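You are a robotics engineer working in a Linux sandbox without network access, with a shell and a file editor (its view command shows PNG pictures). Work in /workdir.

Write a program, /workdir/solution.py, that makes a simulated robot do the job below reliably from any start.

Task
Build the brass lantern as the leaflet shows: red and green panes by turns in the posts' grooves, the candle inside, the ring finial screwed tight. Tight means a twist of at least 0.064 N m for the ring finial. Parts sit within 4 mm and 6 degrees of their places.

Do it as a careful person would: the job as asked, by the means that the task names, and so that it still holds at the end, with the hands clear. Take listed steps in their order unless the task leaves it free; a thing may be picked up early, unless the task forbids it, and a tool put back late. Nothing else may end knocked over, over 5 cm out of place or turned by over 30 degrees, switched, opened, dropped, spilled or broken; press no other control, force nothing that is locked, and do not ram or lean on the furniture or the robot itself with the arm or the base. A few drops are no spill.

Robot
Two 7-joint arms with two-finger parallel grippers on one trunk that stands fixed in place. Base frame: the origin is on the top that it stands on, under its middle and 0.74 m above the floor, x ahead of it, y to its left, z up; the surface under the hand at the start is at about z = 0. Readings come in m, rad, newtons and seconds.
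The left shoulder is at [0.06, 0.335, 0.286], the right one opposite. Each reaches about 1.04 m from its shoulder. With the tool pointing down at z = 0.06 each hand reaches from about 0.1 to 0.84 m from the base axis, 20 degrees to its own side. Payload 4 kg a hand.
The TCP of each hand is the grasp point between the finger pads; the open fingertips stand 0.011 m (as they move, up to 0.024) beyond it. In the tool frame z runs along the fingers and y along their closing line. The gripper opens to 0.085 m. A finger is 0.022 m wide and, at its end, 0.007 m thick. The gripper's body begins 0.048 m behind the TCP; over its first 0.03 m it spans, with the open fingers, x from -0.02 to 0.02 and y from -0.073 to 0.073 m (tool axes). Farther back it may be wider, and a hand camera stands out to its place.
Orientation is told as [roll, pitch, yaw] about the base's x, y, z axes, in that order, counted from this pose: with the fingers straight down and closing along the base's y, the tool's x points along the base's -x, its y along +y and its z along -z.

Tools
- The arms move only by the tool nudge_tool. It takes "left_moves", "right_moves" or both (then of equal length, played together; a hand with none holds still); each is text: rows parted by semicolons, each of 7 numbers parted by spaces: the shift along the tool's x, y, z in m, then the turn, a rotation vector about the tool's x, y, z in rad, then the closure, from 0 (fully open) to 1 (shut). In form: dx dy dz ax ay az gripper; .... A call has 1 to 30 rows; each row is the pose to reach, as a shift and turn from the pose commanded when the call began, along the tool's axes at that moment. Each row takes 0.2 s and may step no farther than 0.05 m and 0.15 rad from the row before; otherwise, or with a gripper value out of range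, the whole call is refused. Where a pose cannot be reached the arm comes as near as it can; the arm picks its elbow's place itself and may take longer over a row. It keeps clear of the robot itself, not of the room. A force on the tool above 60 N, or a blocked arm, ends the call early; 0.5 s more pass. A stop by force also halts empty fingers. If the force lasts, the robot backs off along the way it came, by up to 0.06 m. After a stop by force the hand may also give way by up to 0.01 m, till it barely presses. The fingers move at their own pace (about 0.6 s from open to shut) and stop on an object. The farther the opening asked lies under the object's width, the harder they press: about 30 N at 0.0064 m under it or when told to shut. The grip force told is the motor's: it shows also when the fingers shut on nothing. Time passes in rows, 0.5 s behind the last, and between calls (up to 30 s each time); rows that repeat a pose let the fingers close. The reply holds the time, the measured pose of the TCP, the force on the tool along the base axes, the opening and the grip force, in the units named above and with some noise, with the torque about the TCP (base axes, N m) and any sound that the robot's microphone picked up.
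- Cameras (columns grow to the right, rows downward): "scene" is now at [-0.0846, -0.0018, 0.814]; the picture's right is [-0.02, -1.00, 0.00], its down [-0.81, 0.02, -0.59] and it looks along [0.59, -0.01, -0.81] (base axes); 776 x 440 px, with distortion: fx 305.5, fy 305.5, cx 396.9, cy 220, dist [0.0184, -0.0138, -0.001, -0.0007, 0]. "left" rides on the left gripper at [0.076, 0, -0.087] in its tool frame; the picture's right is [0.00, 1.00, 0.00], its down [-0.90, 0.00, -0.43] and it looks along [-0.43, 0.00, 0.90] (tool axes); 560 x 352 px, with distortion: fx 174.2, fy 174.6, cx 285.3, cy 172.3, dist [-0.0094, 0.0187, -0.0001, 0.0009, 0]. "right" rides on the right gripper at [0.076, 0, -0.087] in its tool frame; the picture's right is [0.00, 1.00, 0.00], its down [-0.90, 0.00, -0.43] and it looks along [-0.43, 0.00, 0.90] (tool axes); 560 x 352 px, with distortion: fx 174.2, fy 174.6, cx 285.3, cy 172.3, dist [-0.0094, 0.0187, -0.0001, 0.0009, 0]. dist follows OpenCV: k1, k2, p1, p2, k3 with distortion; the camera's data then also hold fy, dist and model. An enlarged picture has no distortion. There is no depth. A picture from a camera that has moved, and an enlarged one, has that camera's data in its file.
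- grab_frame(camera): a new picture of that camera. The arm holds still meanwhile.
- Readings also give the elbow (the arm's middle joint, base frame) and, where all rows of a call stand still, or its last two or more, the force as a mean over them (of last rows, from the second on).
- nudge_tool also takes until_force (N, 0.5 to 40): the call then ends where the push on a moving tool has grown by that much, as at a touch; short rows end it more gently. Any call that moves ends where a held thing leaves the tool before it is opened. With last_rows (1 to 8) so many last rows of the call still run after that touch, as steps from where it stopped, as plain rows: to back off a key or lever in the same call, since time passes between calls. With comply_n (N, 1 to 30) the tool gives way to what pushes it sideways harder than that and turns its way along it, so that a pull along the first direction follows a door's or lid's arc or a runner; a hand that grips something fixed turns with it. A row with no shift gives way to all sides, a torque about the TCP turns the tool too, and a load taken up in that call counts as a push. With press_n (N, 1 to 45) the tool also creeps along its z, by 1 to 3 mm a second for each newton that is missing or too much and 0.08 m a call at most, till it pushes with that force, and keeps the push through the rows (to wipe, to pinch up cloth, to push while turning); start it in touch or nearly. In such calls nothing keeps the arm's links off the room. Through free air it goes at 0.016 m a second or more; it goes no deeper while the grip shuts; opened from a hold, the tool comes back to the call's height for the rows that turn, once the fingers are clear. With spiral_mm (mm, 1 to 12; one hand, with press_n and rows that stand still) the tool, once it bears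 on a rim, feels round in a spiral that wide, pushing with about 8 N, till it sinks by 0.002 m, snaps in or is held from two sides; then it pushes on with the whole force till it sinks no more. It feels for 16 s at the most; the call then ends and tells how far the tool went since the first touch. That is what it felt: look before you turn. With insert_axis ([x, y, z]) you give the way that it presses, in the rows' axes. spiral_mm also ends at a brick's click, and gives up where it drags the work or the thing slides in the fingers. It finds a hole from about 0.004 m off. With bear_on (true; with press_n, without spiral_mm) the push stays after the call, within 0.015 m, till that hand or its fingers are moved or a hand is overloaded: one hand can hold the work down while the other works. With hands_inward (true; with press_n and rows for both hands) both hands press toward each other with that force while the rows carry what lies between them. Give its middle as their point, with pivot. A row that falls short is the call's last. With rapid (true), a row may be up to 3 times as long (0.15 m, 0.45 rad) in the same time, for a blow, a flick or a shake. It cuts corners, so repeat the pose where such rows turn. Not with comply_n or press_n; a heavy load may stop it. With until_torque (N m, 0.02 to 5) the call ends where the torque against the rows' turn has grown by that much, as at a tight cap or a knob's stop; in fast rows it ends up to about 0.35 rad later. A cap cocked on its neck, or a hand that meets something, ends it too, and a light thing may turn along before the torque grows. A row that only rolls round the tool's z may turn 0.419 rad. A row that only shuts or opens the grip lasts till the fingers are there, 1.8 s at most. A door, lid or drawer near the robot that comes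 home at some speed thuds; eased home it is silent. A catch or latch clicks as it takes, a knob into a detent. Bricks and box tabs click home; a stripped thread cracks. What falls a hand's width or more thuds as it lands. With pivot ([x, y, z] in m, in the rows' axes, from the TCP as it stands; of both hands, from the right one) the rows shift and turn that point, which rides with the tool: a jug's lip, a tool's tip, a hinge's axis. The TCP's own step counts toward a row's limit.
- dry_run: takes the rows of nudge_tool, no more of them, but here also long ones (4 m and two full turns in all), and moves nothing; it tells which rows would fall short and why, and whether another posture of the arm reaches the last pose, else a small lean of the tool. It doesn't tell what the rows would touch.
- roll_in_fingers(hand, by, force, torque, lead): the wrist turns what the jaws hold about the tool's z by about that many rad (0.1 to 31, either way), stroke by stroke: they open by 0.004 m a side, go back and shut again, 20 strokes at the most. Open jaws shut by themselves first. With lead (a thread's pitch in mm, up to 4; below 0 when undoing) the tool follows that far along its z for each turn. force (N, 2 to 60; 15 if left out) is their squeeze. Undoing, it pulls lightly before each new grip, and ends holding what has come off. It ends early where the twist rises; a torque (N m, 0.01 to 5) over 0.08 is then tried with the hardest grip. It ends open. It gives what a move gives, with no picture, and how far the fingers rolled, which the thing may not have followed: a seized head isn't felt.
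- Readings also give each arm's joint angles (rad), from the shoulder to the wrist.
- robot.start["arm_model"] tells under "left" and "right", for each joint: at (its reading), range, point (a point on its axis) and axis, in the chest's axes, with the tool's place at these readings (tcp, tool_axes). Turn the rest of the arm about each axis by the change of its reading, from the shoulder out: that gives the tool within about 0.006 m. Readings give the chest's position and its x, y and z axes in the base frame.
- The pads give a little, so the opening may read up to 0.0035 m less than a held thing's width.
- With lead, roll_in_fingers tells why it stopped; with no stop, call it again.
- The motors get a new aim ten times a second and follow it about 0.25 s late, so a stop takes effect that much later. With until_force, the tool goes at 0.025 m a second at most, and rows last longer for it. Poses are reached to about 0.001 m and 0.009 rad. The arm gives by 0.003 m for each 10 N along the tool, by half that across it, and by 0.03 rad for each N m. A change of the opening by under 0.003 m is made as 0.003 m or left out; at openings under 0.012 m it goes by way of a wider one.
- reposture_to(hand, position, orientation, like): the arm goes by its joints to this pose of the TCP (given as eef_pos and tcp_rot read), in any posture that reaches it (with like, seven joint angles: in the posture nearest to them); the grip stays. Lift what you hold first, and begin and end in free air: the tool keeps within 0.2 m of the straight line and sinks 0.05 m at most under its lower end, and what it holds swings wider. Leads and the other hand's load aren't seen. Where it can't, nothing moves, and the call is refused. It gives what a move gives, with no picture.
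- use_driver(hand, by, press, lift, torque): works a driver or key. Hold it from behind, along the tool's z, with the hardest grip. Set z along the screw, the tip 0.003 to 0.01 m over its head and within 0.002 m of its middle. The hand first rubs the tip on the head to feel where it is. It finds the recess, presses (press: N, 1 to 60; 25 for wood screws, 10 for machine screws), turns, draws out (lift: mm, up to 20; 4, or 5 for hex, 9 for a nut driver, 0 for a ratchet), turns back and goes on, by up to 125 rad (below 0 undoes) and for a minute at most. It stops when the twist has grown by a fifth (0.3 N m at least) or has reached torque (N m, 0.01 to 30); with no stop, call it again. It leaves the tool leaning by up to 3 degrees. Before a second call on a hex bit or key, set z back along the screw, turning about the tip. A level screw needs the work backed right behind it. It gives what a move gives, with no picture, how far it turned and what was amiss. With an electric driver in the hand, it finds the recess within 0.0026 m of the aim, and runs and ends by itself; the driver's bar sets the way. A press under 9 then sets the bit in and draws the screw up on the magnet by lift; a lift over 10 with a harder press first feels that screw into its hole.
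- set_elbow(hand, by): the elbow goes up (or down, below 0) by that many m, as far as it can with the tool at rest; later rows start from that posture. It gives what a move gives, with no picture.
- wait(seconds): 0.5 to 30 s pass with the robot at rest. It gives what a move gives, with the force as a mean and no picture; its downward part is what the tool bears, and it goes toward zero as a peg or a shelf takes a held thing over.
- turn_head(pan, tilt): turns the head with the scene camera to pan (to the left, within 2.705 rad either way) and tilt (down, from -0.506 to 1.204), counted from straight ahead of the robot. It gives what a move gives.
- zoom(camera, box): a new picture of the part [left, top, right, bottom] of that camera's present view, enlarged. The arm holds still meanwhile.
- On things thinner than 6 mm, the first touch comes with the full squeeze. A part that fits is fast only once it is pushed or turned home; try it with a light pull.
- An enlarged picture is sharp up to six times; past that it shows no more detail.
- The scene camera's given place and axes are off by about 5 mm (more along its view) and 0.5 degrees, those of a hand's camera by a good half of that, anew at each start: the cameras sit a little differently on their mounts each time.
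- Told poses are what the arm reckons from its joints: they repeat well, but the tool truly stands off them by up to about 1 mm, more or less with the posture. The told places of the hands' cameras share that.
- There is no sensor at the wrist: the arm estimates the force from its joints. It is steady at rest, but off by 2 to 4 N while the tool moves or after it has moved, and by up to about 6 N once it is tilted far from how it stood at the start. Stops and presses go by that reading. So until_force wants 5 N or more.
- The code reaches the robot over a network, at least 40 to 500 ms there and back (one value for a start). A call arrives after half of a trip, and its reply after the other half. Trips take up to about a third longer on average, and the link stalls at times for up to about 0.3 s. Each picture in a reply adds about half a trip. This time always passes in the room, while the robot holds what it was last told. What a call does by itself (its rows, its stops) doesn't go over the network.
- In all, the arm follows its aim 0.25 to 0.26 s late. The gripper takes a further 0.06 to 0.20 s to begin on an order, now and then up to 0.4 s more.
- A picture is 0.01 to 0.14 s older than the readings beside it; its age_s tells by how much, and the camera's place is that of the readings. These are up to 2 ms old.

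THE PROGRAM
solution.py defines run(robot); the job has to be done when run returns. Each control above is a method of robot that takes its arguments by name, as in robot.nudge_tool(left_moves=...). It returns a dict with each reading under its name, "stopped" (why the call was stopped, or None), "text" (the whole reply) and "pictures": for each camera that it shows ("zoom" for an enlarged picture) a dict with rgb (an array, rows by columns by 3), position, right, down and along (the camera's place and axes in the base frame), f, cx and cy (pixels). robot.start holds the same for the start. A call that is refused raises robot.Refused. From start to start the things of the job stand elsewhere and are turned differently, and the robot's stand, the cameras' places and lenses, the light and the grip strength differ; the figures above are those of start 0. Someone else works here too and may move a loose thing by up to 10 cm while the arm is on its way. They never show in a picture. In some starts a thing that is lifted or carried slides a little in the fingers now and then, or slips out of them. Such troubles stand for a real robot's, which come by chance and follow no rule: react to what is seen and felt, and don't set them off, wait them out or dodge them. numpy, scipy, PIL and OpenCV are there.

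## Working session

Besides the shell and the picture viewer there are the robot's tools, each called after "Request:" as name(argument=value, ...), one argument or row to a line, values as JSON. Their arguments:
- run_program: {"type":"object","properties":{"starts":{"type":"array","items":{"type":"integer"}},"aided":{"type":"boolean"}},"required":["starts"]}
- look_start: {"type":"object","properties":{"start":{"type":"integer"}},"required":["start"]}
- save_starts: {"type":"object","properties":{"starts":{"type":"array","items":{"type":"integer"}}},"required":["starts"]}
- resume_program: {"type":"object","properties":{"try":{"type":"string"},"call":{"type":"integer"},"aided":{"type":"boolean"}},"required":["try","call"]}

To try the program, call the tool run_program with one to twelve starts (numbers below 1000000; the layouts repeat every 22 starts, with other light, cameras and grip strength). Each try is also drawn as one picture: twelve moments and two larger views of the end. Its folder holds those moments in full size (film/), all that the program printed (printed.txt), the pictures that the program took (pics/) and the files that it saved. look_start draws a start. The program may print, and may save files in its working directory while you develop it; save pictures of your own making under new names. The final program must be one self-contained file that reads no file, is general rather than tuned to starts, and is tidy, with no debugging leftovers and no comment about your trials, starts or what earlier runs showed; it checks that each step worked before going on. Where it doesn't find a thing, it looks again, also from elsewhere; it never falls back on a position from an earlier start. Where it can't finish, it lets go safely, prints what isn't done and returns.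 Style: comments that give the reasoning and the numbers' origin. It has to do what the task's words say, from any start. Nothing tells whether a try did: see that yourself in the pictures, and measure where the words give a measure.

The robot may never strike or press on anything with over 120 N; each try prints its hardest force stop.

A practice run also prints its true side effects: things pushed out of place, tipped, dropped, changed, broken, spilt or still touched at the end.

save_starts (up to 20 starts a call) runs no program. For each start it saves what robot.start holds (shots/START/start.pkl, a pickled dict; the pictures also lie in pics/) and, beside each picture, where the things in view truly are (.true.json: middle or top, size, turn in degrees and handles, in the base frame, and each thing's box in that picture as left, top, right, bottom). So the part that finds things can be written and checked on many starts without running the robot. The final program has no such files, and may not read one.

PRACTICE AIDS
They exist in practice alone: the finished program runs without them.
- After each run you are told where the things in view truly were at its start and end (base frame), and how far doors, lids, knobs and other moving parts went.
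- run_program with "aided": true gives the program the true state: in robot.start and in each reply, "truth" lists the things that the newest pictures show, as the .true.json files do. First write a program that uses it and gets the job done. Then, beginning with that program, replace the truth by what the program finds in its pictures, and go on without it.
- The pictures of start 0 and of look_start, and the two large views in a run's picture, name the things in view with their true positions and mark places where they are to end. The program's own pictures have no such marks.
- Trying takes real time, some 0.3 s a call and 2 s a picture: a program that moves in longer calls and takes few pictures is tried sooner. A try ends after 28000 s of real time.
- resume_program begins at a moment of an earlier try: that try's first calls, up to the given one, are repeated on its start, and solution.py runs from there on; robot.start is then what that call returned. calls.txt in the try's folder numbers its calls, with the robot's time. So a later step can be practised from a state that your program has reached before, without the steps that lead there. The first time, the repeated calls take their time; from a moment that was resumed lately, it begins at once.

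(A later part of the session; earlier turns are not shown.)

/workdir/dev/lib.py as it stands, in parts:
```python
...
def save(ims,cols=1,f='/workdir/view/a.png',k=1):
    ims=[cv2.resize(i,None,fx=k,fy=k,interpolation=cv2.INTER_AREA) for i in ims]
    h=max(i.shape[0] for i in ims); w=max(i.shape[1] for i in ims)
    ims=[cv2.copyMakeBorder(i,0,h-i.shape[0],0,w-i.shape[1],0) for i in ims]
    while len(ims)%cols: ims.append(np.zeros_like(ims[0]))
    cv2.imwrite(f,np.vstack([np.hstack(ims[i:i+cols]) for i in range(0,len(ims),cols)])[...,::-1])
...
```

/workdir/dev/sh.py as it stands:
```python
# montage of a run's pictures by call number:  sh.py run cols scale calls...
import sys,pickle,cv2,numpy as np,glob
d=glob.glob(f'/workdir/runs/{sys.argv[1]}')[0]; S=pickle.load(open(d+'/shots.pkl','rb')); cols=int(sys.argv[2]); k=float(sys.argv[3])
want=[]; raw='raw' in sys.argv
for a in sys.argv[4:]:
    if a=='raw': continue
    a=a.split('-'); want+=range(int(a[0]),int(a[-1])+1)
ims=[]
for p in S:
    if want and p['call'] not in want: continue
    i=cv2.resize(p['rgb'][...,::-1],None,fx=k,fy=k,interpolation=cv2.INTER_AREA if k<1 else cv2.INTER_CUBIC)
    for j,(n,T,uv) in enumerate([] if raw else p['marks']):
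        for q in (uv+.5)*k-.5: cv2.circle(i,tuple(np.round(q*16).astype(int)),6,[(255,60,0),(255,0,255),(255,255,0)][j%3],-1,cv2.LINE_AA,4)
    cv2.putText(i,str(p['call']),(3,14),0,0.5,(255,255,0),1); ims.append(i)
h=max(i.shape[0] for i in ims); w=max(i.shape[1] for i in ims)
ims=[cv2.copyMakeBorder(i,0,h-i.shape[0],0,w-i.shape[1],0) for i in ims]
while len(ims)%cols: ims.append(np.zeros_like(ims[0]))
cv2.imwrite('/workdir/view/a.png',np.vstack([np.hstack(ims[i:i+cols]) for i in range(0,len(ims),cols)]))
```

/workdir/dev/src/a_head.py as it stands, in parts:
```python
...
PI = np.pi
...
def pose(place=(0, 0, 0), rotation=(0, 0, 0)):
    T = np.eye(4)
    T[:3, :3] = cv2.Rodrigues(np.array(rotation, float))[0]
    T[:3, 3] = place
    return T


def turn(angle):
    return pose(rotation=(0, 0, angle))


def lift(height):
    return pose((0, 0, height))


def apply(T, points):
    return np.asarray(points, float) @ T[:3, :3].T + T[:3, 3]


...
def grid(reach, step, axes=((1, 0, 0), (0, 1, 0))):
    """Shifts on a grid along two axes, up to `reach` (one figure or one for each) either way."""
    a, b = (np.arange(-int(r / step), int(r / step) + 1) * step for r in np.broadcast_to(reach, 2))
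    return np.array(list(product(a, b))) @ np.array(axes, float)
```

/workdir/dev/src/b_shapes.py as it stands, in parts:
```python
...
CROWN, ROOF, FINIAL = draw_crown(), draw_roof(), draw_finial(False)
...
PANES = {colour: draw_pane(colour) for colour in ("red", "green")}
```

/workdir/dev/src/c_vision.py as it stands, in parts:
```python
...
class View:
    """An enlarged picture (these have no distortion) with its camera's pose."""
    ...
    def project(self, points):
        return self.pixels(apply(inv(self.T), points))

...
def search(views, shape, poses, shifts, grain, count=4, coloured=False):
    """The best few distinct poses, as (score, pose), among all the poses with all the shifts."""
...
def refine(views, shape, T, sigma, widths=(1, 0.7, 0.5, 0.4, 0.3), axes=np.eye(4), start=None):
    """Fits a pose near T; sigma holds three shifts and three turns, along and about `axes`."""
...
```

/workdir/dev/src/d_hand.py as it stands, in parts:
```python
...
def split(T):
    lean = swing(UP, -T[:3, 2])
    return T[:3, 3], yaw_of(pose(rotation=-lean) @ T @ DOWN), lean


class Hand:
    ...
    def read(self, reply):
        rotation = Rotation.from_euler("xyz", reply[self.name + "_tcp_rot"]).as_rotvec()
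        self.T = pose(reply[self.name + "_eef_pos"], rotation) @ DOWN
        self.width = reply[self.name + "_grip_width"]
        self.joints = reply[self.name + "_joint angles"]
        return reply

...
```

```bash
cd /workdir; grep -v '   \. \| cal ' runs/015_start6/log.txt | cut -c1-260 | grep -v '^ ' | head -120
```

```text
[10 23] survey base [(0.83, '[574.  72.   0.] y12.0 t0.0')]
[23 45] calibrated right 0.6 [ 2.9 -1.5 -0.   0.  -0.2  2.2  0.3 -1.3 -1.6  3.3  0.6  3.2] [577.1  71.1  -0. ] y12.1 t0.0
[27 53] survey post [(0.78, '[ 511. -105.    9.] y0.0 t0.0'), (0.74, '[ 511. -159.    9.] y0.0 t0.0'), (0.74, '[ 454. -105.    9.] y0.0 t0.0'), (0.73, '[ 454. -210.    9.] y0.0 t0.0'), (0.69, '[ 454. -156.    9.] y0.0 t0.0'), (0.66, '[ 511. -213.    9.] y0.0 t
[27 53] survey roof [(0.66, '[ 445. -300.    4.] y24.0 t0.0')]
[27 53] survey cup [(0.85, '[ 634. -282.    4.] y0.0 t0.0'), (0.6, '[ 580. -138.    6.] y45.0 t20.1')]
[27 53] survey candle [(0.76, '[ 574. -201.    4.] y0.0 t0.0'), (0.47, '[ 739.  -126.    14.5] y-153.4 t90.0')]
[27 53] survey finial [(0.72, '[ 586.5 -154.7   17.9] y-143.4 t90.0')]
[41 91] calibrated left 0.6 [-2.3  1.4 -0.  -0.1 -0.   0.1  0.8 -2.  -5.5  1.3 -1.6  7.6] [574.6  72.   -0. ] y12.1 t0.0
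[45 99] survey crown [(0.86, '[628. 395.   4.] y40.0 t0.0')]
[45 99] rack 0.78 ['[575.4 237.9   8. ] y88.0 t0.0', '[435.5 242.8   8. ] y88.0 t0.0', '[400.6 244.1   8. ] y88.0 t0.0', '[470.5 241.6   8. ] y88.0 t0.0', '[505.5 240.4   8. ] y88.0 t0.0', '[540.5 239.2   8. ] y88.0 t0.0']
[45 99] STATE cup
[48 107] recognised cup 0.85 [ 634.7 -281.5    7. ] y0.0 t2.0 [-0.01  0.03  1.  ]
[50 110] measured cup 0.72 [ 634.1 -280.6    8.2] y0.0 t0.3 [ 0. -0.  1.]
[53 114] gripped 0.0299 [ 634.5 -280.6   43.6] y29.9 t179.5
[55 119] held 0.65 [-0.3  0.8 -0.3] [-0.1  0.2  0. ]
[55 119] held 0.67 [-0.2  0.7 -0.5] [-0.3  0.5  0. ]
[55 119] see base 0.59 top [-0.  -0.2 -0.2] [ 0. -0.  0.]
[57 123] put cup 7 [0.6 0.4 0.2]
[60 125] see cup 0.69 top [ 0.8 -0.5 -0.2] [ 0.  -0.1  0. ]
[60 125] STATE candle
[62 129] recognised candle 0.88 [ 573.5 -202.8   11.3] y-0.0 t0.2 [-0. -0.  1.]
[64 132] measured candle 0.8 [ 572.9 -202.8    9.4] y-0.0 t0.4 [ 0.01 -0.    1.  ]
[67 137] gripped 0.0207 [ 573.3 -202.4   73.8] y14.9 t179.6
[69 141] held 0.74 [-0.2  1.3  0.2] [0.8 0.  0. ]
[69 141] held 0.77 [-0.7  1.3  0.8] [ 1.   0.3 -0. ]
[69 141] see cup 0.63 top [-0.2 -0.   0.1] [0.1 0.2 0. ]
[71 146] put candle 7 [0.1 0.8 1.6]
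[74 148] see candle 0.8 top [1.  0.1 1.4] [ 0.2 -0.  -0. ]
[74 148] STATE post
[77 158] measured post 0.7 [ 450.1 -103.5    8.7] y0.1 t0.1 [-0. -0.  1.]
[80 162] gripped 0.0156 [ 448.6 -104.1  126.3] y-90.0 t179.5
[82 166] held 0.6 [-0.7  0.7  0. ] [ 0.2  0.2 -0.2]
[82 166] held 0.62 [-2.3  0.7  1.8] [ 0.3  0.5 -0.3]
[82 166] see base 0.68 top [-1.1 -0.2  0. ] [-0. -0. -0.]
[84 170] put post 7 [2.1 0.6 0.1]
[87 172] see post 0.72 top [-0.3  1.4 -0.8] [-0.5 -0.5 -0.2]
[87 172] STATE post
[89 176] measured post 0.68 [ 449.7 -156.1    8.7] y0.3 t0.1 [-0. -0.  1.]
[92 180] gripped 0.0156 [ 448.6 -156.1  125.3] y-89.6 t179.7
[94 184] held 0.69 [-0.6  0.8 -0.1] [ 0.2  0.2 -0.1]
[94 184] held 0.68 [-0.9  0.8  0.2] [ 0.2  0.8 -0.1]
[94 184] see base 0.63 top [1.1 0.2 0. ] [-0. -0.  0.]
[96 189] put post 7 [ 0.4 -0.3 -0.9]
[99 192] see post 0.69 top [-0.9 -0.8 -0.8] [-0.1 -0.5  0.1]
[99 192] STATE post
[102 200] measured post 0.57 [ 452.  -210.7    8.8] y-0.3 t0.3 [ 0. -0.  1.]
[105 204] gripped 0.0156 [ 451.1 -211.4  126.6] y89.9 t179.5
[107 208] held 0.53 [1.2 1.2 0.6] [ 0.4 -0.2  0.2]
[107 208] held 0.58 [0.6 1.2 1.4] [0.6 0.4 0.3]
[107 208] see base 0.6 top [-0.8  0.2 -0. ] [-0.  -0.   0.1]
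[109 212] put post 7 [-0.5  0.4 -0.8]
[112 214] see post 0.64 top [-0.  -0.7 -0.8] [ 0.1 -0.1  0.2]
[112 214] STATE post
[114 220] measured post 0.61 [ 507.9 -209.5    8.6] y0.3 t0.1 [-0. -0.  1.]
[117 224] gripped 0.0156 [ 506.  -209.8  126. ] y-89.6 t179.6
[119 230] held 0.61 [0.4 0.9 0.3] [-0.2 -0.2 -0.1]
[119 230] held 0.63 [-0.4  0.8  1.3] [-0.4  0.1 -0.3]
[119 230] see base 0.58 top [ 0.5 -0.3  0. ] [ 0. -0.  0.]
[121 234] put post 7 [-0.2  1.2 -0. ]
[124 236] see post 0.62 top [ 0.4 -0.8 -1. ] [ 0.1 -0.6  0.2]
[124 236] STATE post
[126 240] measured post 0.65 [ 507.2 -157.5    8.7] y-0.3 t0.5 [ 0.01 -0.01  1.  ]
[129 245] gripped 0.0156 [ 506.7 -157.5  125. ] y89.6 t179.7
[131 250] held 0.62 [-0.3  1.2 -0.1] [0.6 0.2 0.3]
[131 250] held 0.64 [-0.5  1.3  0.1] [0.7 0.5 0.7]
[131 250] see base 0.61 top [0.8 0.5 0. ] [ 0.  -0.  -0.1]
[133 254] put post 7 [-1.2 -0.3 -0.8]
[136 256] see post 0.63 top [-0.7  0.9 -0.7] [ 0.1 -0.3 -0.4]
[136 256] STATE post
[138 261] measured post 0.68 [ 506.7 -104.7    8.7] y-0.2 t0.5 [ 0.01 -0.01  1.  ]
[141 266] gripped 0.0156 [ 505.9 -106.   125.6] y90.0 t179.3
[143 272] held 0.6 [1.1 1.1 0.5] [ 0.4 -0.2  0.2]
[143 272] held 0.63 [0.7 1.2 0.9] [0.5 0.3 0.5]
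[143 272] see base 0.61 top [-0.6 -1.4 -0.1] [0.  0.  0.1]
[145 277] put post 7 [-1.3  0.5 -0.3]
[148 279] see post 0.63 top [ 1.3  2.3 -0.6] [ 0.5 -0.4 -0.5]
[148 279] STATE red pane
[151 288] measured red pane 0.5 [411.3 250.8   8. ] y87.5 t1.3 [-0.02  0.    1.  ]
[154 292] gripped 0.0 [409.2 250.5 113.2] y-92.7 t178.8
[155 293] TROUBLE the fingers missed the red pane
[161 301] survey red pane [(0.66, '[613. 237.   8.] y85.0 t0.0'), (0.63, '[577. 240.   8.] y85.0 t0.0'), (0.57, '[409. 498.   8.] y85.0 t0.0'), (0.52, '[406. 537.   8.] y140.0 t0.0')]
[163 308] measured red pane 0.12 [422.4 508.8   8. ] y74.5 t0.0 [ 0. -0.  1.]
[163 308] TROUBLE the red pane is not where it was seen
[169 315] survey red pane [(0.67, '[613. 237.   8.] y85.0 t0.0'), (0.62, '[577. 240.   8.] y90.0 t0.0'), (0.54, '[409. 510.   8.] y85.0 t0.0'), (0.51, '[406. 537.   8.] y140.0 t0.0')]
[171 321] measured red pane 0.05 [397.8 519.8   8. ] y97.5 t0.6 [0.01 0.   1.  ]
[171 321] TROUBLE the red pane is not where it was seen
[177 328] survey red pane [(0.68, '[613. 237.   8.] y85.0 t0.0'), (0.62, '[577. 240.   8.] y85.0 t0.0'), (0.58, '[409. 507.   8.] y85.0 t0.0'), (0.55, '[436. 513.   8.] y120.0 t0.0')]
[179 334] measured red pane 0.03 [395.7 514.2   8. ] y87.9 t0.1 [ 0. -0.  1.]
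[179 334] TROUBLE the red pane is not where it was seen
[181 337] Traceback (most recent call last):
<run_path>.Trouble: the red pane is not in place

[181 337] end real 1285 cpu 49
```

```bash
cd /workdir; python3 dev/sh.py '015_start6' 2 1 43-45 151 161; for s in 1 17 3; do echo == $s; grep -v '   \. \| cal \|held 0' runs/015_start$s/log.txt | cut -c1-230 | grep -v '^ ' | awk '/rack/{print} /STATE red pane/{p=1} p{print}' | head -48; done
```

```text
== 1
[45 110] rack 0.77 ['[434.1 166.7   8. ] y76.0 t0.0', '[569.9 132.8   8. ] y76.0 t0.0', '[400.1 175.2   8. ] y76.0 t0.0', '[468.  158.2   8. ] y76.0 t0.0', '[502.  149.8   8. ] y76.0 t0.0', '[535.9 141.3   8. ] y76.0 t0.0']
[146 303] STATE red pane
[149 313] measured red pane 0.65 [410.2 167.9   8. ] y76.3 t1.6 [-0.03  0.01  1.  ]
[152 318] gripped 0.0 [407.4 168.4 112.6] y-103.9 t178.4
[153 319] TROUBLE the fingers missed the red pane
[159 329] survey red pane [(0.68, '[607. 123.   8.] y75.0 t0.0'), (0.67, '[574. 135.   8.] y75.0 t0.0'), (0.6, '[409. 423.   8.] y85.0 t0.0'), (0.54, '[610. 150.   8.] y80.0 t0.0')]
[161 336] measured red pane 0.15 [396.9 427.8   8. ] y85.6 t0.6 [-0.01  0.    1.  ]
[161 336] TROUBLE the red pane is not where it was seen
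[167 344] survey red pane [(0.66, '[607. 126.   8.] y75.0 t0.0'), (0.64, '[571. 135.   8.] y75.0 t0.0'), (0.54, '[610. 153.   8.] y85.0 t0.0'), (0.54, '[580. 165.   8.] y70.0 t0.0')]
[169 351] measured red pane 0.87 [571.1 129.1   8.1] y76.1 t0.1 [0. 0. 1.]
[172 357] gripped 0.0032 [570.7 129.2 113.3] y-104.0 t179.8
[174 361] see post 0.44 top [-1.1  1.1 -0.5] [-0.2 -0.3 -0.7]
[174 361] see post 0.52 top [-1.3  0.9 -0.3] [0.1 0.3 1.5]
[176 364] put red pane 7 [ -0.4  -0.7 111. ]
[178 365] see post 0.45 top [ 0.1 -0.3 -0.3] [-0.1  0.1  1. ]
[178 365] see post 0.54 top [ 0.5 -0.1 -0.3] [0.6 0.2 1.7]
[180 368] put red pane 7 [ -0.1  -0.1 111. ]
[181 386]    T ["left joints allow a turn about the tool's z of: [3.491, -3.316]", 'the left tool went since the first touch: [-0.0004, -0.0028, -0.0003]']
[182 388] put red pane 10 [  0.7  -2.5 109.4]
[183 405]    T ["left joints allow a turn about the tool's z of: [3.491, -3.316]", 'the left tool went since the first touch: [0.0003, -0.0029, -0.0002]']
[184 407] put red pane 10 [  1.2  -4.8 108. ]
[185 424]    T ["left joints allow a turn about the tool's z of: [3.491, -3.316]", 'the left tool went since the first touch: [0.0021, 0.0012, -0.0001]']
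[187 425] see post 0.49 top [-0.2  0.3 -0.5] [ 0.2  0.1 -0.4]
[187 425] see post 0.59 top [-2.1  4.4 -0.1] [-0.2  1.4 -1.3]
[189 429] put red pane 7 [ -0.3   0.8 108.5]
[190 446]    T ["left joints allow a turn about the tool's z of: [3.491, -3.316]", 'the left tool went since the first touch: [0.0006, 0.0028, 0.0001]']
[191 448] put red pane 10 [  1.5   1.8 108.2]
[192 465]    T ["left joints allow a turn about the tool's z of: [3.491, -3.316]", 'the left tool went since the first touch: [0.0016, 0.0002, -0.0002]']
[193 467] put red pane 10 [  3.6   1.7 108. ]
[194 484]    T ["left joints allow a turn about the tool's z of: [3.491, -3.316]", 'the left tool went since the first touch: [0.0004, -0.0016, -0.0001]']
[196 486] see post 0.47 top [-0.2 -0.1 -0.5] [-0.  -0.  -1.3]
[196 486] see post 0.61 top [-4.7 -6.3 -0.2] [-1.9 -3.2 -0.1]
[198 489] put red pane 7 [ -0.2   0.3 108.5]
[199 506]    T ["left joints allow a turn about the tool's z of: [3.491, -3.316]", 'the left tool went since the first touch: [0.0013, -0.0024, -0.0002]']
[200 508] put red pane 10 [  1.4  -2.5 107.6]
[201 525]    T ["left joints allow a turn about the tool's z of: [3.491, -3.316]", 'the left tool went since the first touch: [0.0007, 0.0013, -0.0001]']
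[202 527] put red pane 10 [  3.   -1.3 108. ]
[203 544]    T ["left joints allow a turn about the tool's z of: [3.491, -3.316]", 'the left tool went since the first touch: [0.0006, -0.002, -0.0008]']
[203 544] TROUBLE the red pane does not go into its seat
[211 563] survey red pane [(0.67, '[607. 126.   8.] y75.0 t0.0'), (0.58, '[565. 150.   8.] y75.0 t0.0'), (0.57, '[409. 423.   8.] y85.0 t0.0'), (0.54, '[610. 153.   8.] y85.0 t0.0')]
[213 570] measured red pane 0.15 [395.8 436.9   8. ] y76.5 t0.2 [0. 0. 1.]
[213 570] TROUBLE the red pane is not where it was seen
[215 572] Traceback (most recent call last):
<run_path>.Trouble: the red pane is not in place

[215 572] end real 2736 cpu 52
== 17
[45 104] rack 0.81 ['[614.4  99.9   8. ] y88.0 t0.0', '[579.5 101.2   8. ] y88.0 t0.0', '[439.6 106.1   8. ] y88.0 t0.0', '[474.5 104.8   8. ] y88.0 t0.0', '[544.5 102.4   8. ] y88.0 t0.0', '[509.5 103.6   8. ] y88.0 t0.0']
[147 288] STATE red pane
[150 296] measured red pane 0.89 [440.  103.1   8. ] y86.5 t0.1 [-0.  0.  1.]
[153 302] gripped 0.0032 [439.9 104.4 113.9] y-93.6 t179.9
[155 306] see post 0.49 top [-1.2  0.6 -0.3] [-0.2 -0.4  0.6]
[155 306] see post 0.58 top [-0.1  1.  -0.1] [0.4 0.3 0.8]
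[157 315] put red pane 7 [ 0.  -0.8  5.5]
[158 332]    T ["left joints allow a turn about the tool's z of: [4.363, -2.967]", 'the left tool went since the first touch: [-0.0008, -0.0009, 0.0]']
[159 334] put red pane 10 [ 0.2 -2.1  5.5]
[160 351]    T ["left joints allow a turn about the tool's z of: [4.538, -2.967]", 'the left tool went since the first touch: [-0.0017, 0.0005, 0.0002]']
[161 353] put red pane 10 [-0.7 -1.8  5.4]
[162 370]    T ["left joints allow a turn about the tool's z of: [4.538, -2.967]", 'the left tool went since the first touch: [0.0005, 0.0008, -0.0002]']
[164 372] see post 0.42 top [-0.2 -0.2 -0.4] [-0.1 -0.1 -1.3]
[164 372] see post 0.39 top [-4.6 -0.   0.1] [-1.   0.8  3.7]
[166 380] put red pane 7 [-1.1  0.3  4.8]
[167 398]    T ["left joints allow a turn about the tool's z of: [4.363, -2.967]", 'the left tool went since the first touch: [0.0011, -0.0022, -0.0002]']
[168 399] put red pane 10 [ 0.8 -2.7  4.2]
[169 416]    T ["left joints allow a turn about the tool's z of: [4.363, -2.967]", 'the left tool went since the first touch: [0.0009, -0.0025, -0.0003]']
[170 418] put red pane 10 [ 2.  -5.5  3.8]
[171 429]    T ["left joints allow a turn about the tool's z of: [4.363, -2.967]", 'the left tool went since the first touch: [0.0021, -0.0039, -0.0139]', 'stopped in row 3 (left hand): it sank and bears again, or is held from two
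[173 431] see post 0.38 top [ 0.5  0.1 -0.4] [-0.  -0.  -0.3]
[173 431] see post 0.5 top [-5.2 -2.3  0.2] [-1.7  1.2  0.8]
[175 439] put red pane 7 [-0.8  0.3  7.5]
[176 457]    T ["left joints allow a turn about the tool's z of: [4.363, -2.967]", 'the left tool went since the first touch: [-0.0003, -0.0029, -0.0003]']
[177 458] put red pane 10 [-1.2 -3.   7.3]
[178 476]    T ["left joints allow a turn about the tool's z of: [4.363, -2.967]", 'the left tool went since the first touch: [0.0008, -0.0028, -0.0001]']
[179 477] put red pane 10 [-0.5 -5.8  6.8]
[180 495]    T ["left joints allow a turn about the tool's z of: [4.363, -2.967]", 'the left tool went since the first touch: [0.0027, -0.0015, -0.0001]']
[182 496] see post 0.38 top [ 0.2  0.3 -0.4] [ 0.1  0.  -2.3]
[182 496] see post 0.48 top [-3.7 -1.1  0.2] [-1.  -0.1  0.9]
[182 496] SEAT NOT SEEN
[184 504] put red pane 7 [-0.4  0.   7.2]
[185 522]    T ["left joints allow a turn about the tool's z of: [4.363, -2.967]", 'the left tool went since the first touch: [0.0004, -0.0032, -0.0002]']
[186 524] put red pane 10 [-0.7 -4.3  6.5]
[187 541]    T ["left joints allow a turn about the tool's z of: [4.363, -2.967]", 'the left tool went since the first touch: [0.0003, -0.0029, -0.0005]']
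[188 542] put red pane 10 [-1.4 -6.3  6.1]
[189 560]    T ["left joints allow a turn about the tool's z of: [4.363, -2.967]", 'the left tool went since the first touch: [0.0029, 0.0011, -0.0004]']
[189 560] TROUBLE the red pane does not go into its seat
[197 579] survey red pane [(0.69, '[616.  99.   8.] y85.0 t0.0'), (0.61, '[583. 108.   8.] y80.0 t0.0'), (0.53, '[409. 384.   8.] y90.0 t0.0'), (0.49, '[442. 390.   8.] y140.0 t0.0')]
[199 584] measured red pane 0.12 [399.2 394.1   8. ] y105.4 t1.0 [-0.02 -0.    1.  ]
[199 584] TROUBLE the red pane is not where it was seen
[205 593] survey red pane [(0.67, '[616.  99.   8.] y85.0 t0.0'), (0.64, '[580.  99.   8.] y80.0 t0.0'), (0.51, '[442. 390.   8.] y140.0 t0.0'), (0.49, '[586. 135.   8.] y70.0 t0.0')]
[207 598] measured red pane 0.19 [429.2 395.7   8. ] y137.8 t0.3 [-0. -0.  1.]
[207 598] TROUBLE the red pane is not where it was seen
[213 606] survey red pane [(0.67, '[616.  99.   8.] y85.0 t0.0'), (0.63, '[583. 108.   8.] y80.0 t0.0'), (0.51, '[409. 381.   8.] y85.0 t0.0'), (0.49, '[577.  81.   8.] y75.0 t0.0')]
[215 612] measured red pane 0.16 [424.8 366.3   8. ] y97.8 t0.9 [-0.02 -0.    1.  ]
[215 612] TROUBLE the red pane is not where it was seen
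[217 615] Traceback (most recent call last):
== 3
[45 104] rack 0.74 ['[584.4 202.1   8. ] y92.0 t0.0', '[444.5 197.2   8. ] y92.0 t0.0', '[409.6 195.9   8. ] y92.0 t0.0', '[479.5 198.4   8. ] y92.0 t0.0', '[549.5 200.8   8. ] y92.0 t0.0', '[514.5 199.6   8. ] y92.0 t0.0']
```

View /workdir/view/a.png

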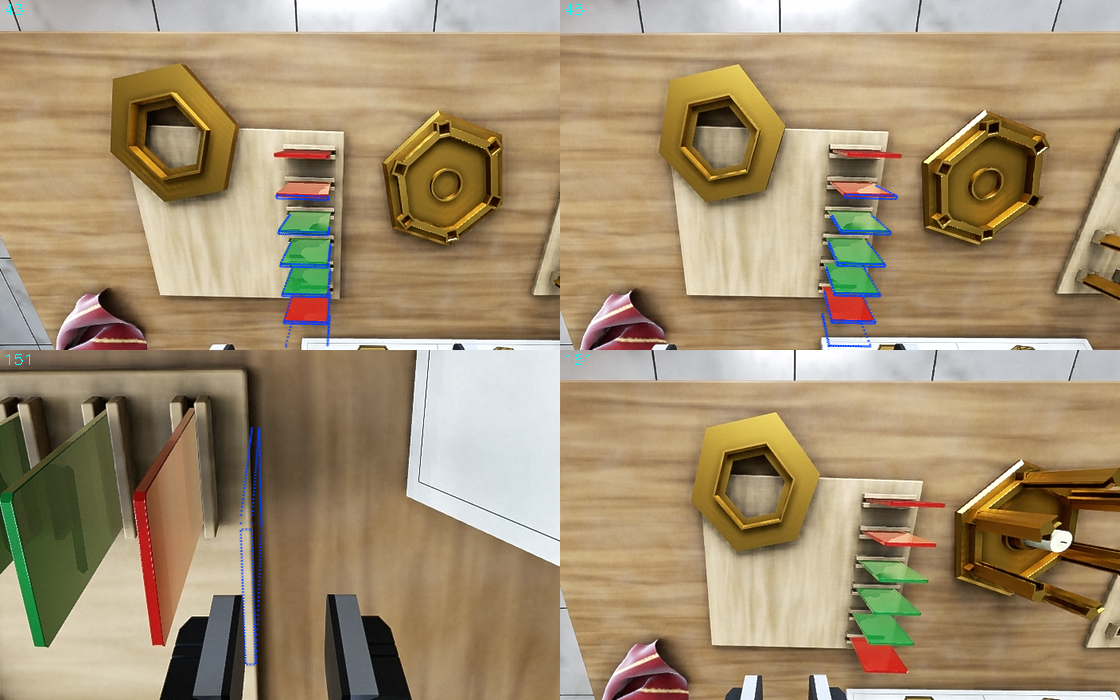

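```bash
cd /workdir; grep '^\[\(15[3-7]\|164\|173\) ' runs/015_start17/log.txt | cut -c1-200;  grep '^\[\(17[2-8]\) ' runs/015_start1/log.txt | cut -c1-200; python3 dev/sh.py '015_start17' 2 1 150 155 164 173; cp view/a.png view/b.png; python3 dev/sh.py '015_start1' 2 1 174 178
```

```text
[153 302]    . nudge l [0.4399 0.1044 0.1139] F [-0.1, -1.1, -0.5] w 0.0032 q7 0.709  
[153 302] gripped 0.0032 [439.9 104.4 113.9] y-93.6 t179.9
[154 306]    . nudge l [ 0.4932 -0.0434  0.2433] F [0.1, -0.4, -0.4] w 0.0032 q7 -0.768  
[155 306] held 0.78 [-0.5  0.4 -0.4] [ 0.1  0.1 -0.1]
[155 306] held 0.82 [ 4.1  0.4 -3.8] [ 0.1 -2.1 -0.2]
[155 306] see post 0.49 top [-1.2  0.6 -0.3] [-0.2 -0.4  0.6]
[155 306] see post 0.58 top [-0.1  1.  -0.1] [0.4 0.3 0.8]
[156 308]    . nudge l [ 0.488  -0.0421  0.2348] F [0.4, -0.4, -1.3] w 0.0032 q7 -0.792  
[157 315]    . nudge l [ 0.489  -0.0427  0.1326] F [-1.6, -0.6, 0.4] w 0.0032 q7 -0.829 stopped in row 30 (left hand): the force on the tool changed by as much as was asked; the  
[157 315] put red pane 7 [ 0.  -0.8  5.5]
[164 372] held 0.79 [-0.4 -0.  -0.2] [ 0.1  0.1 -0.1]
[164 372] held 0.8 [ 0.6  0.  -1. ] [ 0.2 -1.  -0. ]
[164 372] see post 0.42 top [-0.2 -0.2 -0.4] [-0.1 -0.1 -1.3]
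[164 372] see post 0.39 top [-4.6 -0.   0.1] [-1.   0.8  3.7]
[173 431] held 0.8 [0.1 0.  0. ] [-0.1 -0.  -0. ]
[173 431] held 0.82 [1.8 0.  1.2] [-0.2 -1.2 -0.1]
[173 431] see post 0.38 top [ 0.5  0.1 -0.4] [-0.  -0.  -0.3]
[173 431] see post 0.5 top [-5.2 -2.3  0.2] [-1.7  1.2  0.8]
[172 357]    . nudge l [0.5707 0.1292 0.1133] F [0.6, -0.1, 0.9] w 0.0032 q7 1.096  
[172 357] gripped 0.0032 [570.7 129.2 113.3] y-104.0 t179.8
[173 361]    . nudge l [ 0.5756 -0.0027  0.2427] F [0.5, -0.3, -0.2] w 0.0032 q7 -0.124  
[174 361] held 0.69 [ 0.3 -0.4 -0. ] [-0.1 -0.1  0.2]
[174 361] held 0.73 [ 5.2 -0.6 -6.5] [-0.2 -1.1  0.3]
[174 361] see post 0.44 top [-1.1  1.1 -0.5] [-0.2 -0.3 -0.7]
[174 361] see post 0.52 top [-1.3  0.9 -0.3] [0.1 0.3 1.5]
[175 363]    . nudge l [ 0.5692 -0.0009  0.2354] F [0.4, -1.1, 2.4] w 0.0032 q7 -0.148  
[176 364]    . nudge l [ 0.5692 -0.0005  0.2354] F [2.3, 0.0, 0.8] w 0.0032 q7 -0.147 stopped in row 3 (left hand): the force on the tool changed by as much as was asked; the c 
[176 364] put red pane 7 [ -0.4  -0.7 111. ]
[177 365]    . nudge l [ 0.5694 -0.0003  0.2362] F [0.6, 0.1, -0.6] w 0.0032 q7 -0.14  
[178 365] held 0.73 [ 0.  0. -0.] [ 0.2 -0.  -0.2]
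[178 365] held 0.73 [-0.  0.  0.] [ 0.2 -0.3 -0.2]
[178 365] see post 0.45 top [ 0.1 -0.3 -0.3] [-0.1  0.1  1. ]
[178 365] see post 0.54 top [ 0.5 -0.1 -0.3] [0.6 0.2 1.7]
```

View /workdir/view/b.png

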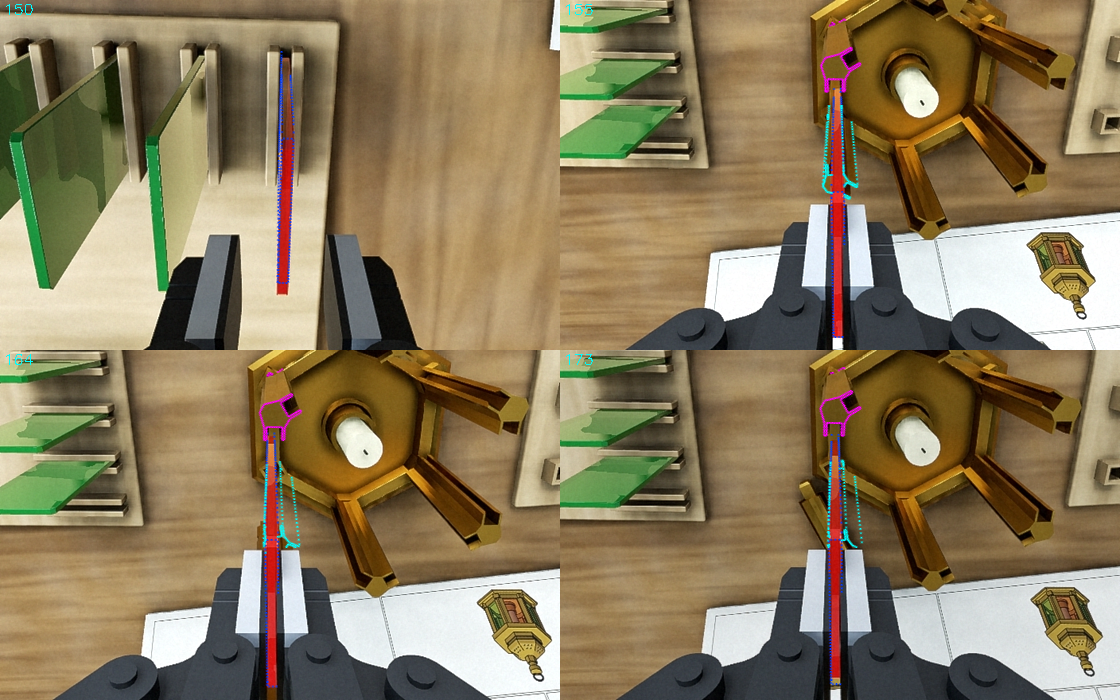

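```bash
cd /workdir; grep -n -B14 -A8 'slipped' runs/015_start3/log.txt | cut -c1-220 | head -60; grep 'survey' runs/015_start17/log.txt | head -6 | cut -c1-200
```

```text
149-[118 227]    . nudge r [ 0.4849 -0.0527  0.1484] F [-1.0, 0.3, 0.6] w 0.0156 q7 -0.213  
150-[119 230]    . nudge r [ 0.4847 -0.0523  0.1289] F [-1.9, 0.5, 1.2] w 0.0156 q7 -0.222 stopped in row 9 (right hand): the force on the tool changed by as much as was asked; the  
151-[119 230] put post 7 [ 0.4 -0.7 -1.1]
152-[120 231]    . nudge r [ 0.4847 -0.0523  0.1288] F [-1.5, 0.8, 1.0] w 0.0343 q7 -0.222  
153-[121 232]    . nudge r [ 0.4846 -0.0526  0.1794] F [-0.7, 0.5, -0.8] w 0.0343 q7 -0.199  
154-[122 232] see post 0.64 top [-0.5  0.2 -0.9] [-0.  -0.2 -0.3]
155-[122 232] STATE post
156-[123 237]    . nudge r [ 0.5085 -0.2082  0.17  ] F [-1.4, 1.6, -0.2] w 0.0343 q7 -1.754  
157-[124 237] measured post 0.64 [ 506.  -205.9    8.7] y0.8 t0.1 [-0. -0.  1.]
158-[125 238]    . nudge r [ 0.5054 -0.2071  0.1562] F [-0.4, 0.5, -0.8] w 0.0343 q7 -1.74  
159-[126 240]    . nudge r [ 0.5036 -0.2062  0.1251] F [-0.7, 0.3, -0.8] w 0.0343 q7 -1.751  
160-[127 241]    . nudge r [ 0.5037 -0.2063  0.1255] F [-0.4, 0.3, -0.7] w 0.0156 q7 -1.751  
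161-[127 241] gripped 0.0156 [ 503.7 -206.3  125.5] y-89.2 t179.6
162-[128 245]    . nudge r [ 0.4484 -0.1038  0.2893] F [-0.4, 0.2, -1.1] w 0.0 q7 -0.578 stopped in row 16 (right hand): the held thing left the tool; the commanded pose is now th {'heard': 'thud'}
163:[128 245] TROUBLE what the right hand held slipped out of it
164-[129 246]    . nudge r [ 0.4484 -0.1037  0.2897] F [-0.2, 0.5, -0.8] w 0.034 q7 -0.578  
165-[130 247]    . nudge r [ 0.4485 -0.1038  0.3295] F [-0.7, 1.4, -2.2] w 0.034 q7 -0.571  
166-[131 249]    . nudge r [ 0.5446 -0.2384  0.3305] F [-1.5, 1.4, 0.1] w 0.034 q7 -0.23  
167-[133 251]    . nudge r [ 0.5446 -0.3612  0.3288] F [0.9, 0.4, -1.6] w 0.034 q7 0.042  
168-[134 251] survey post [(0.63, '[ 505. -153.    9.] y0.0 t0.0')]
169-[135 258]    . nudge r [ 0.5072 -0.1542  0.1709] F [-1.6, 1.1, 0.1] w 0.034 q7 -1.866  
170-[136 258] measured post 0.65 [ 505.5 -153.     8.7] y0.9 t0.2 [-0. -0.  1.]
171-[137 259]    . nudge r [ 0.5047 -0.1544  0.1563] F [-0.5, 1.3, -0.9] w 0.034 q7 -1.852  
[10 22] survey base [(0.8, '[490. -96.   0.] y56.0 t0.0')]
[27 54] survey post [(0.7, '[ 451. -255.    9.] y0.0 t0.0'), (0.67, '[ 508. -255.    9.] y0.0 t0.0'), (0.63, '[ 508. -360.    9.] y0.0 t0.0'), (0.63, '[ 451. -309.    9.] y0.0 t0.0'), (0.61, '[ 451. -
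[27 54] survey roof [(0.73, '[ 679. -519.    4.] y24.0 t0.0')]
[27 54] survey cup [(0.81, '[ 439. -501.    6.] y0.0 t20.1'), (0.62, '[ 631. -351.    6.] y135.0 t20.1')]
[27 54] survey candle [(0.73, '[ 622. -390.    4.] y0.0 t0.0'), (0.54, '[ 379. -216.    4.] y0.0 t0.0')]
[27 54] survey finial [(0.69, '[ 621.7 -357.9   17.9] y156.6 t90.0')]
```

View /workdir/runs/015_start17/film.png

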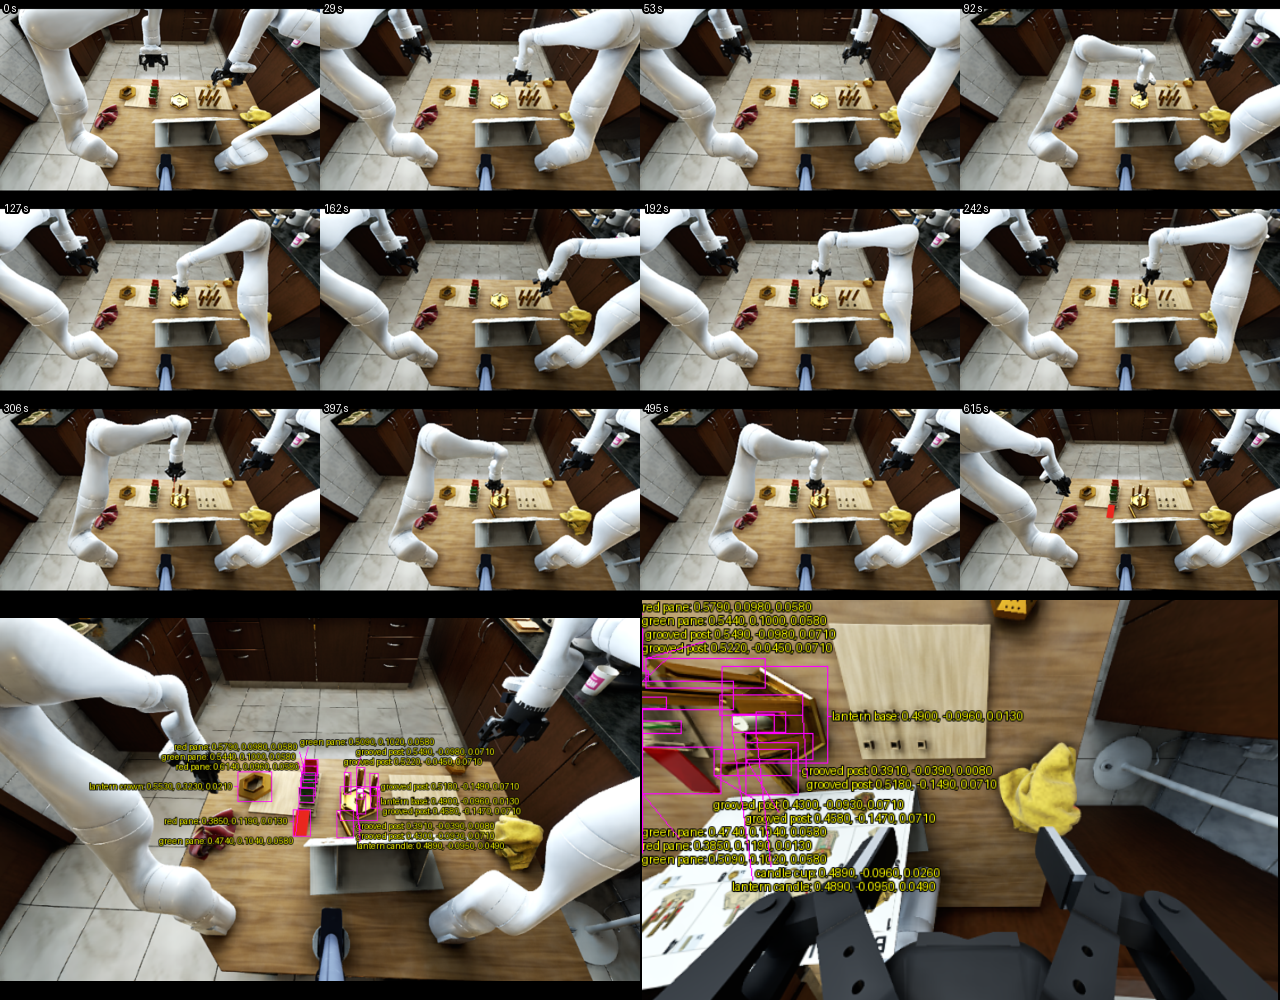

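```bash
cd /workdir; awk '/STATE candle/{p=1} /STATE post/{p=0} p' runs/015_start17/log.txt | cut -c1-170 | head -20; python3 dev/sh.py '015_start17' 3 0.75 raw 27 50-82
```

```text
[60 134] STATE candle
[61 138]    . nudge r [ 0.5445 -0.4115  0.1889] F [0.5, 0.6, 2.2] w 0.0424 q7 0.23  
[62 138] recognised candle 0.87 [ 621.  -391.    11.1] y-0.0 t0.7 [-0.01  0.    1.  ]
[63 141]    . nudge r [ 0.6222 -0.3909  0.1176] F [0.6, 0.3, 2.4] w 0.0424 q7 0.148  
[64 141] measured candle 0.78 [ 620.4 -390.9    9.3] y-0.0 t0.1 [-0.  0.  1.]
[65 143]    . nudge r [ 0.6205 -0.3911  0.1037] F [0.2, 0.5, 2.4] w 0.0424 q7 0.152  
[66 145]    . nudge r [ 0.6204 -0.3913  0.0726] F [0.9, -0.8, 1.6] w 0.0424 q7 0.141  
[67 146]    . nudge r [ 0.6205 -0.3916  0.073 ] F [0.7, -0.7, 2.3] w 0.0209 q7 0.141  
[67 146] gripped 0.0209 [ 620.5 -391.6   73. ] y15.3 t179.8
[68 151]    . nudge r [ 0.4896 -0.0951  0.1127] F [0.3, -0.9, 2.7] w 0.0209 q7 -0.08  
[69 151] held 0.69 [0.2 0.1 0. ] [ 0.3 -0.   0. ]
[69 151] held 0.7 [ 0.4  0.1 -0.2] [ 0.4 -0.   0. ]
[69 151] see cup 0.57 top [0.5 0.2 0.1] [-0.6 -1.   0. ]
[70 152]    . nudge r [ 0.4897 -0.096   0.1096] F [2.2, 0.5, 0.2] w 0.0209 q7 -0.094  
[71 155]    . nudge r [ 0.4891 -0.0958  0.0827] F [0.6, 0.4, 2.5] w 0.0209 q7 -0.115 stopped in row 11 (right hand): the force on the tool changed by as much as was asked
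[71 155] put candle 7 [0.1 0.1 0.6]
[72 157]    . nudge r [ 0.4891 -0.0958  0.0826] F [0.6, 0.4, 2.2] w 0.0424 q7 -0.115  
[73 158]    . nudge r [ 0.4889 -0.096   0.133 ] F [0.1, 0.3, 0.6] w 0.0424 q7 -0.072  
[74 158] see candle 0.79 top [-0.2  1.   1.3] [-0.  -0.2 -0. ]
```

View /workdir/view/a.png

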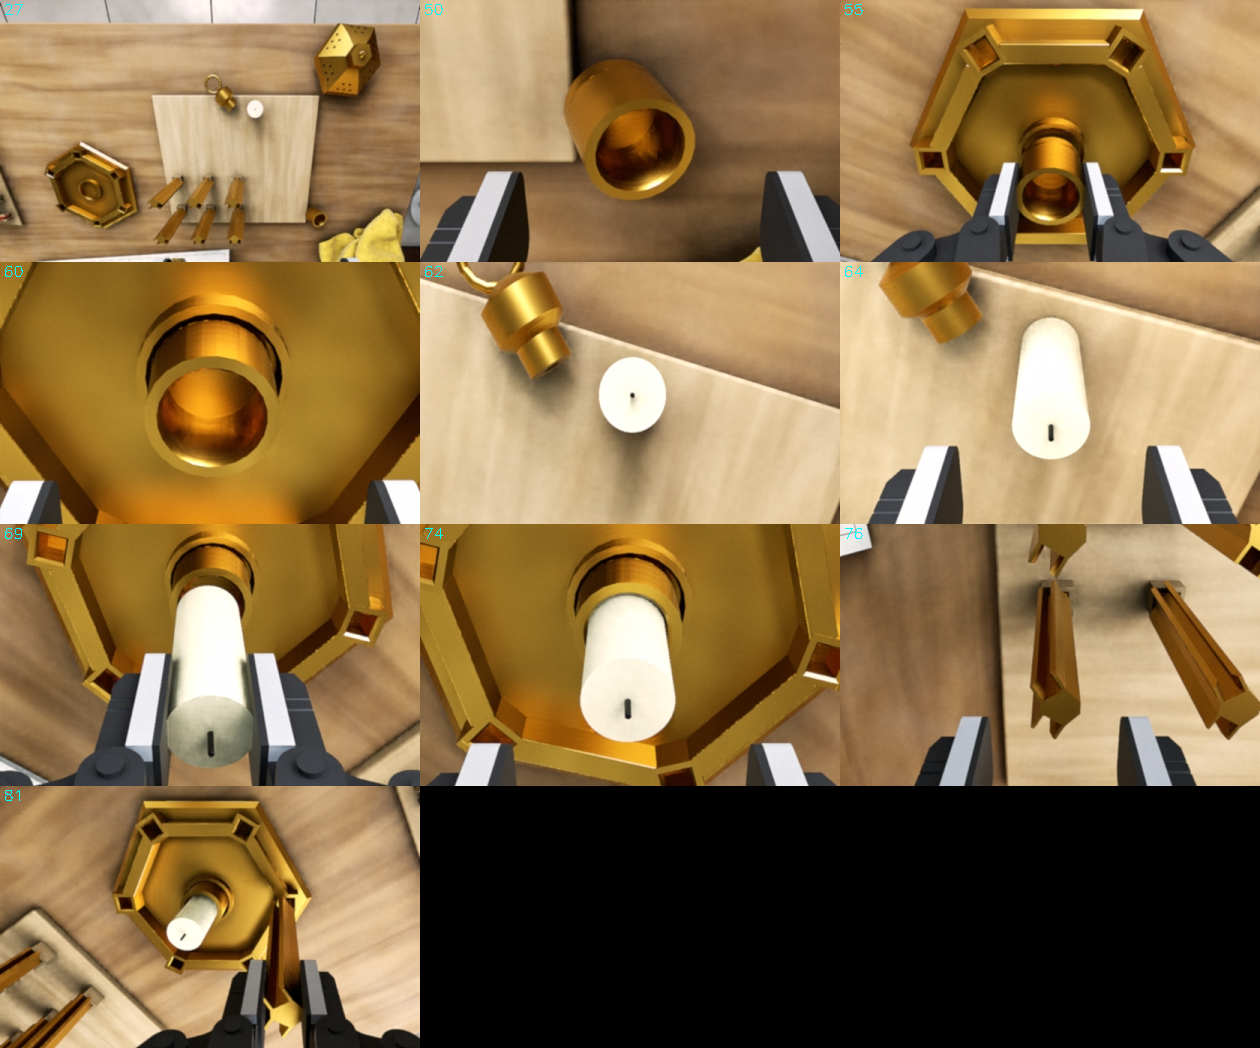

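```bash
cd /workdir; grep -n heard runs/015_start*/log.txt | cut -c1-60,150-330; python3 - <<'E'
import cv2,glob,numpy as np
F=sorted(glob.glob('/workdir/runs/015_start17/film/*.png')); ims=[]
for f in F:
    i=cv2.imread(f); h,w=i.shape[:2]
    c=cv2.resize(i[int(.36*h):int(.52*h),int(.58*w):int(.80*w)],(340,140),interpolation=cv2.INTER_CUBIC); cv2.putText(c,f.split('/')[-1],(2,12),0,.45,(255,255,0),1); ims.append(c)
print(h,w)
cv2.imwrite('view/a.png',np.vstack([np.hstack(ims[i:i+3]) for i in range(0,12,3)]))
E
```

```text
runs/015_start17/log.txt:82:[71 155]    . nudge r [ 0.4891 -force on the tool changed by as much as was asked; the {'heard': 'thud, thud, thud, thud'}
runs/015_start3/log.txt:162:[128 245]    . nudge r [ 0.4484 held thing left the tool; the commanded pose is now th {'heard': 'thud'}
400 640
```

View /workdir/view/a.png

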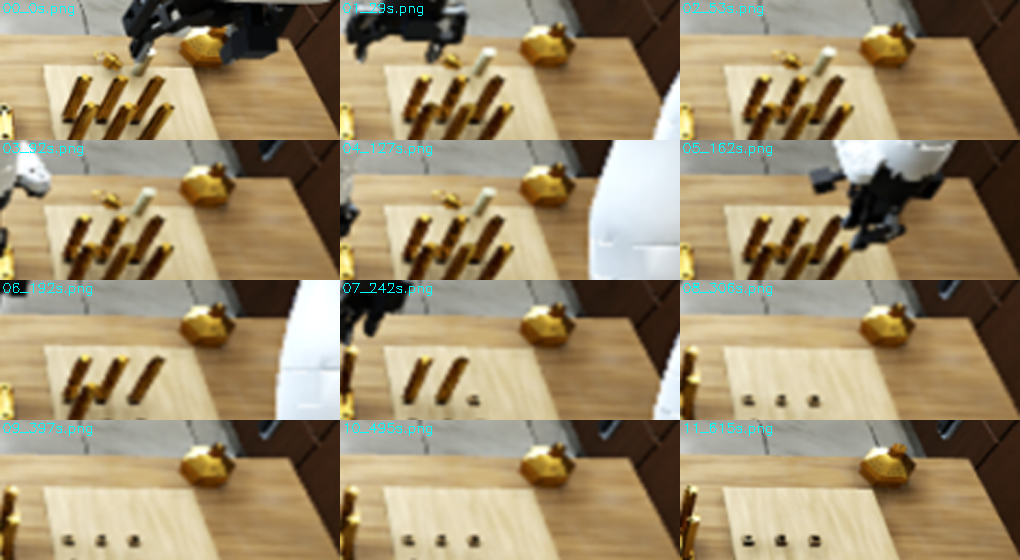

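```bash
cd /workdir; cat > /tmp/a.py <<'E'
exec(open('/workdir/dev/lib.py').read())
S=pickle.load(open('/workdir/runs/015_start17/shots.pkl','rb'))
def lying(radius, middle): return pose((0, 0, radius), (0, PI / 2, 0)) @ lift(-middle) @ turn(PI)
ims=[]
for p in S:
    if p['call'] in (8,10,25,27,62,64):
        v=View(p,p['fix'] if p['call']>23 else np.eye(4))
        poses=[turn(a)@lift(.008)@lying(.0139,.02) for a in np.radians(np.arange(-10,70,10))]
        c=search([v],FINIAL,poses,grid(.03,.0015)+(.635,-.35,0),.0015,3)
        sc,T=max((refine([v],FINIAL,U,(.01,.01,.0005,.1,.1,.2)) for _,U in c),key=lambda f:f[0])
        print(p['call'],round(sc,2),(apply(T,(0,0,.02))*1000).round(1),T[:3,2].round(2))
        u=v.project(apply(T,(0,0,.02))); r=int(.04*v.f/norm(v.T[:3,3]-T[:3,3]))
        im=cv2.copyMakeBorder(v.rgb,200,200,200,200,0)[int(u[1])+200-r:int(u[1])+200+r,int(u[0])+200-r:int(u[0])+200+r]
        if im.size: ims.append(cv2.resize(im,(220,220),interpolation=cv2.INTER_CUBIC))
save(ims,6)
E
python3 /tmp/a.py
```

```text
8 0.0 [ 626.  -324.5   21.9] [0.64 0.77 0.  ]
10 0.39 [ 661.9 -317.2   23.2] [ 1.   -0.03  0.07]
25 0.57 [ 638.2 -343.8   21.8] [ 0.72  0.7  -0.  ]
27 0.48 [ 638.1 -344.1   22.8] [0.72 0.69 0.04]
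62 0.54 [ 637.4 -344.3   22.1] [0.72 0.7  0.01]
64 0.63 [ 637.2 -344.2   22. ] [0.71 0.7  0.  ]
```

View /workdir/view/a.png

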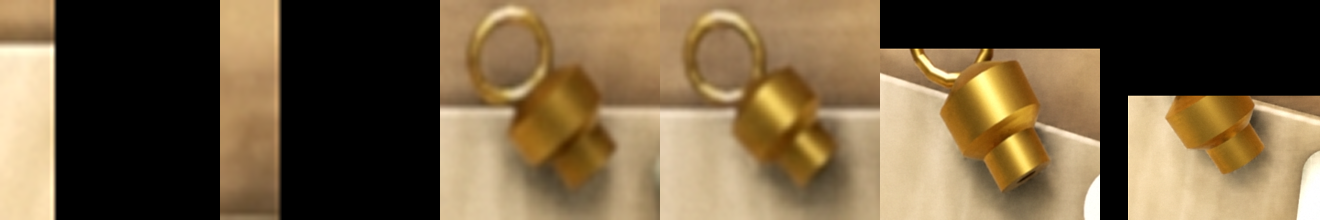

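```bash
cd /workdir; cat > /tmp/a.py <<'E'
exec(open('/workdir/dev/lib.py').read())
ims=[]
for run,calls in (('015_start17',(150,155,164)),('015_start1',(169,174,178))):
  S=pickle.load(open(f'/workdir/runs/{run}/shots.pkl','rb'))
  for p in S:
    if p['call'] in calls:
        v=View(p,p['fix']); T=[m for m in p['marks'] if 'pane' in m[0]][0][1]
        u=v.project(apply(T,PANES['red'].corners)); c=int(u[:,0].mean())
        ims.append(cv2.resize(v.rgb[:,c-30:c+30],None,fx=2.6,fy=2.6,interpolation=cv2.INTER_CUBIC))
save(ims,6)
E
python3 /tmp/a.py
```

```text
(no output)
```

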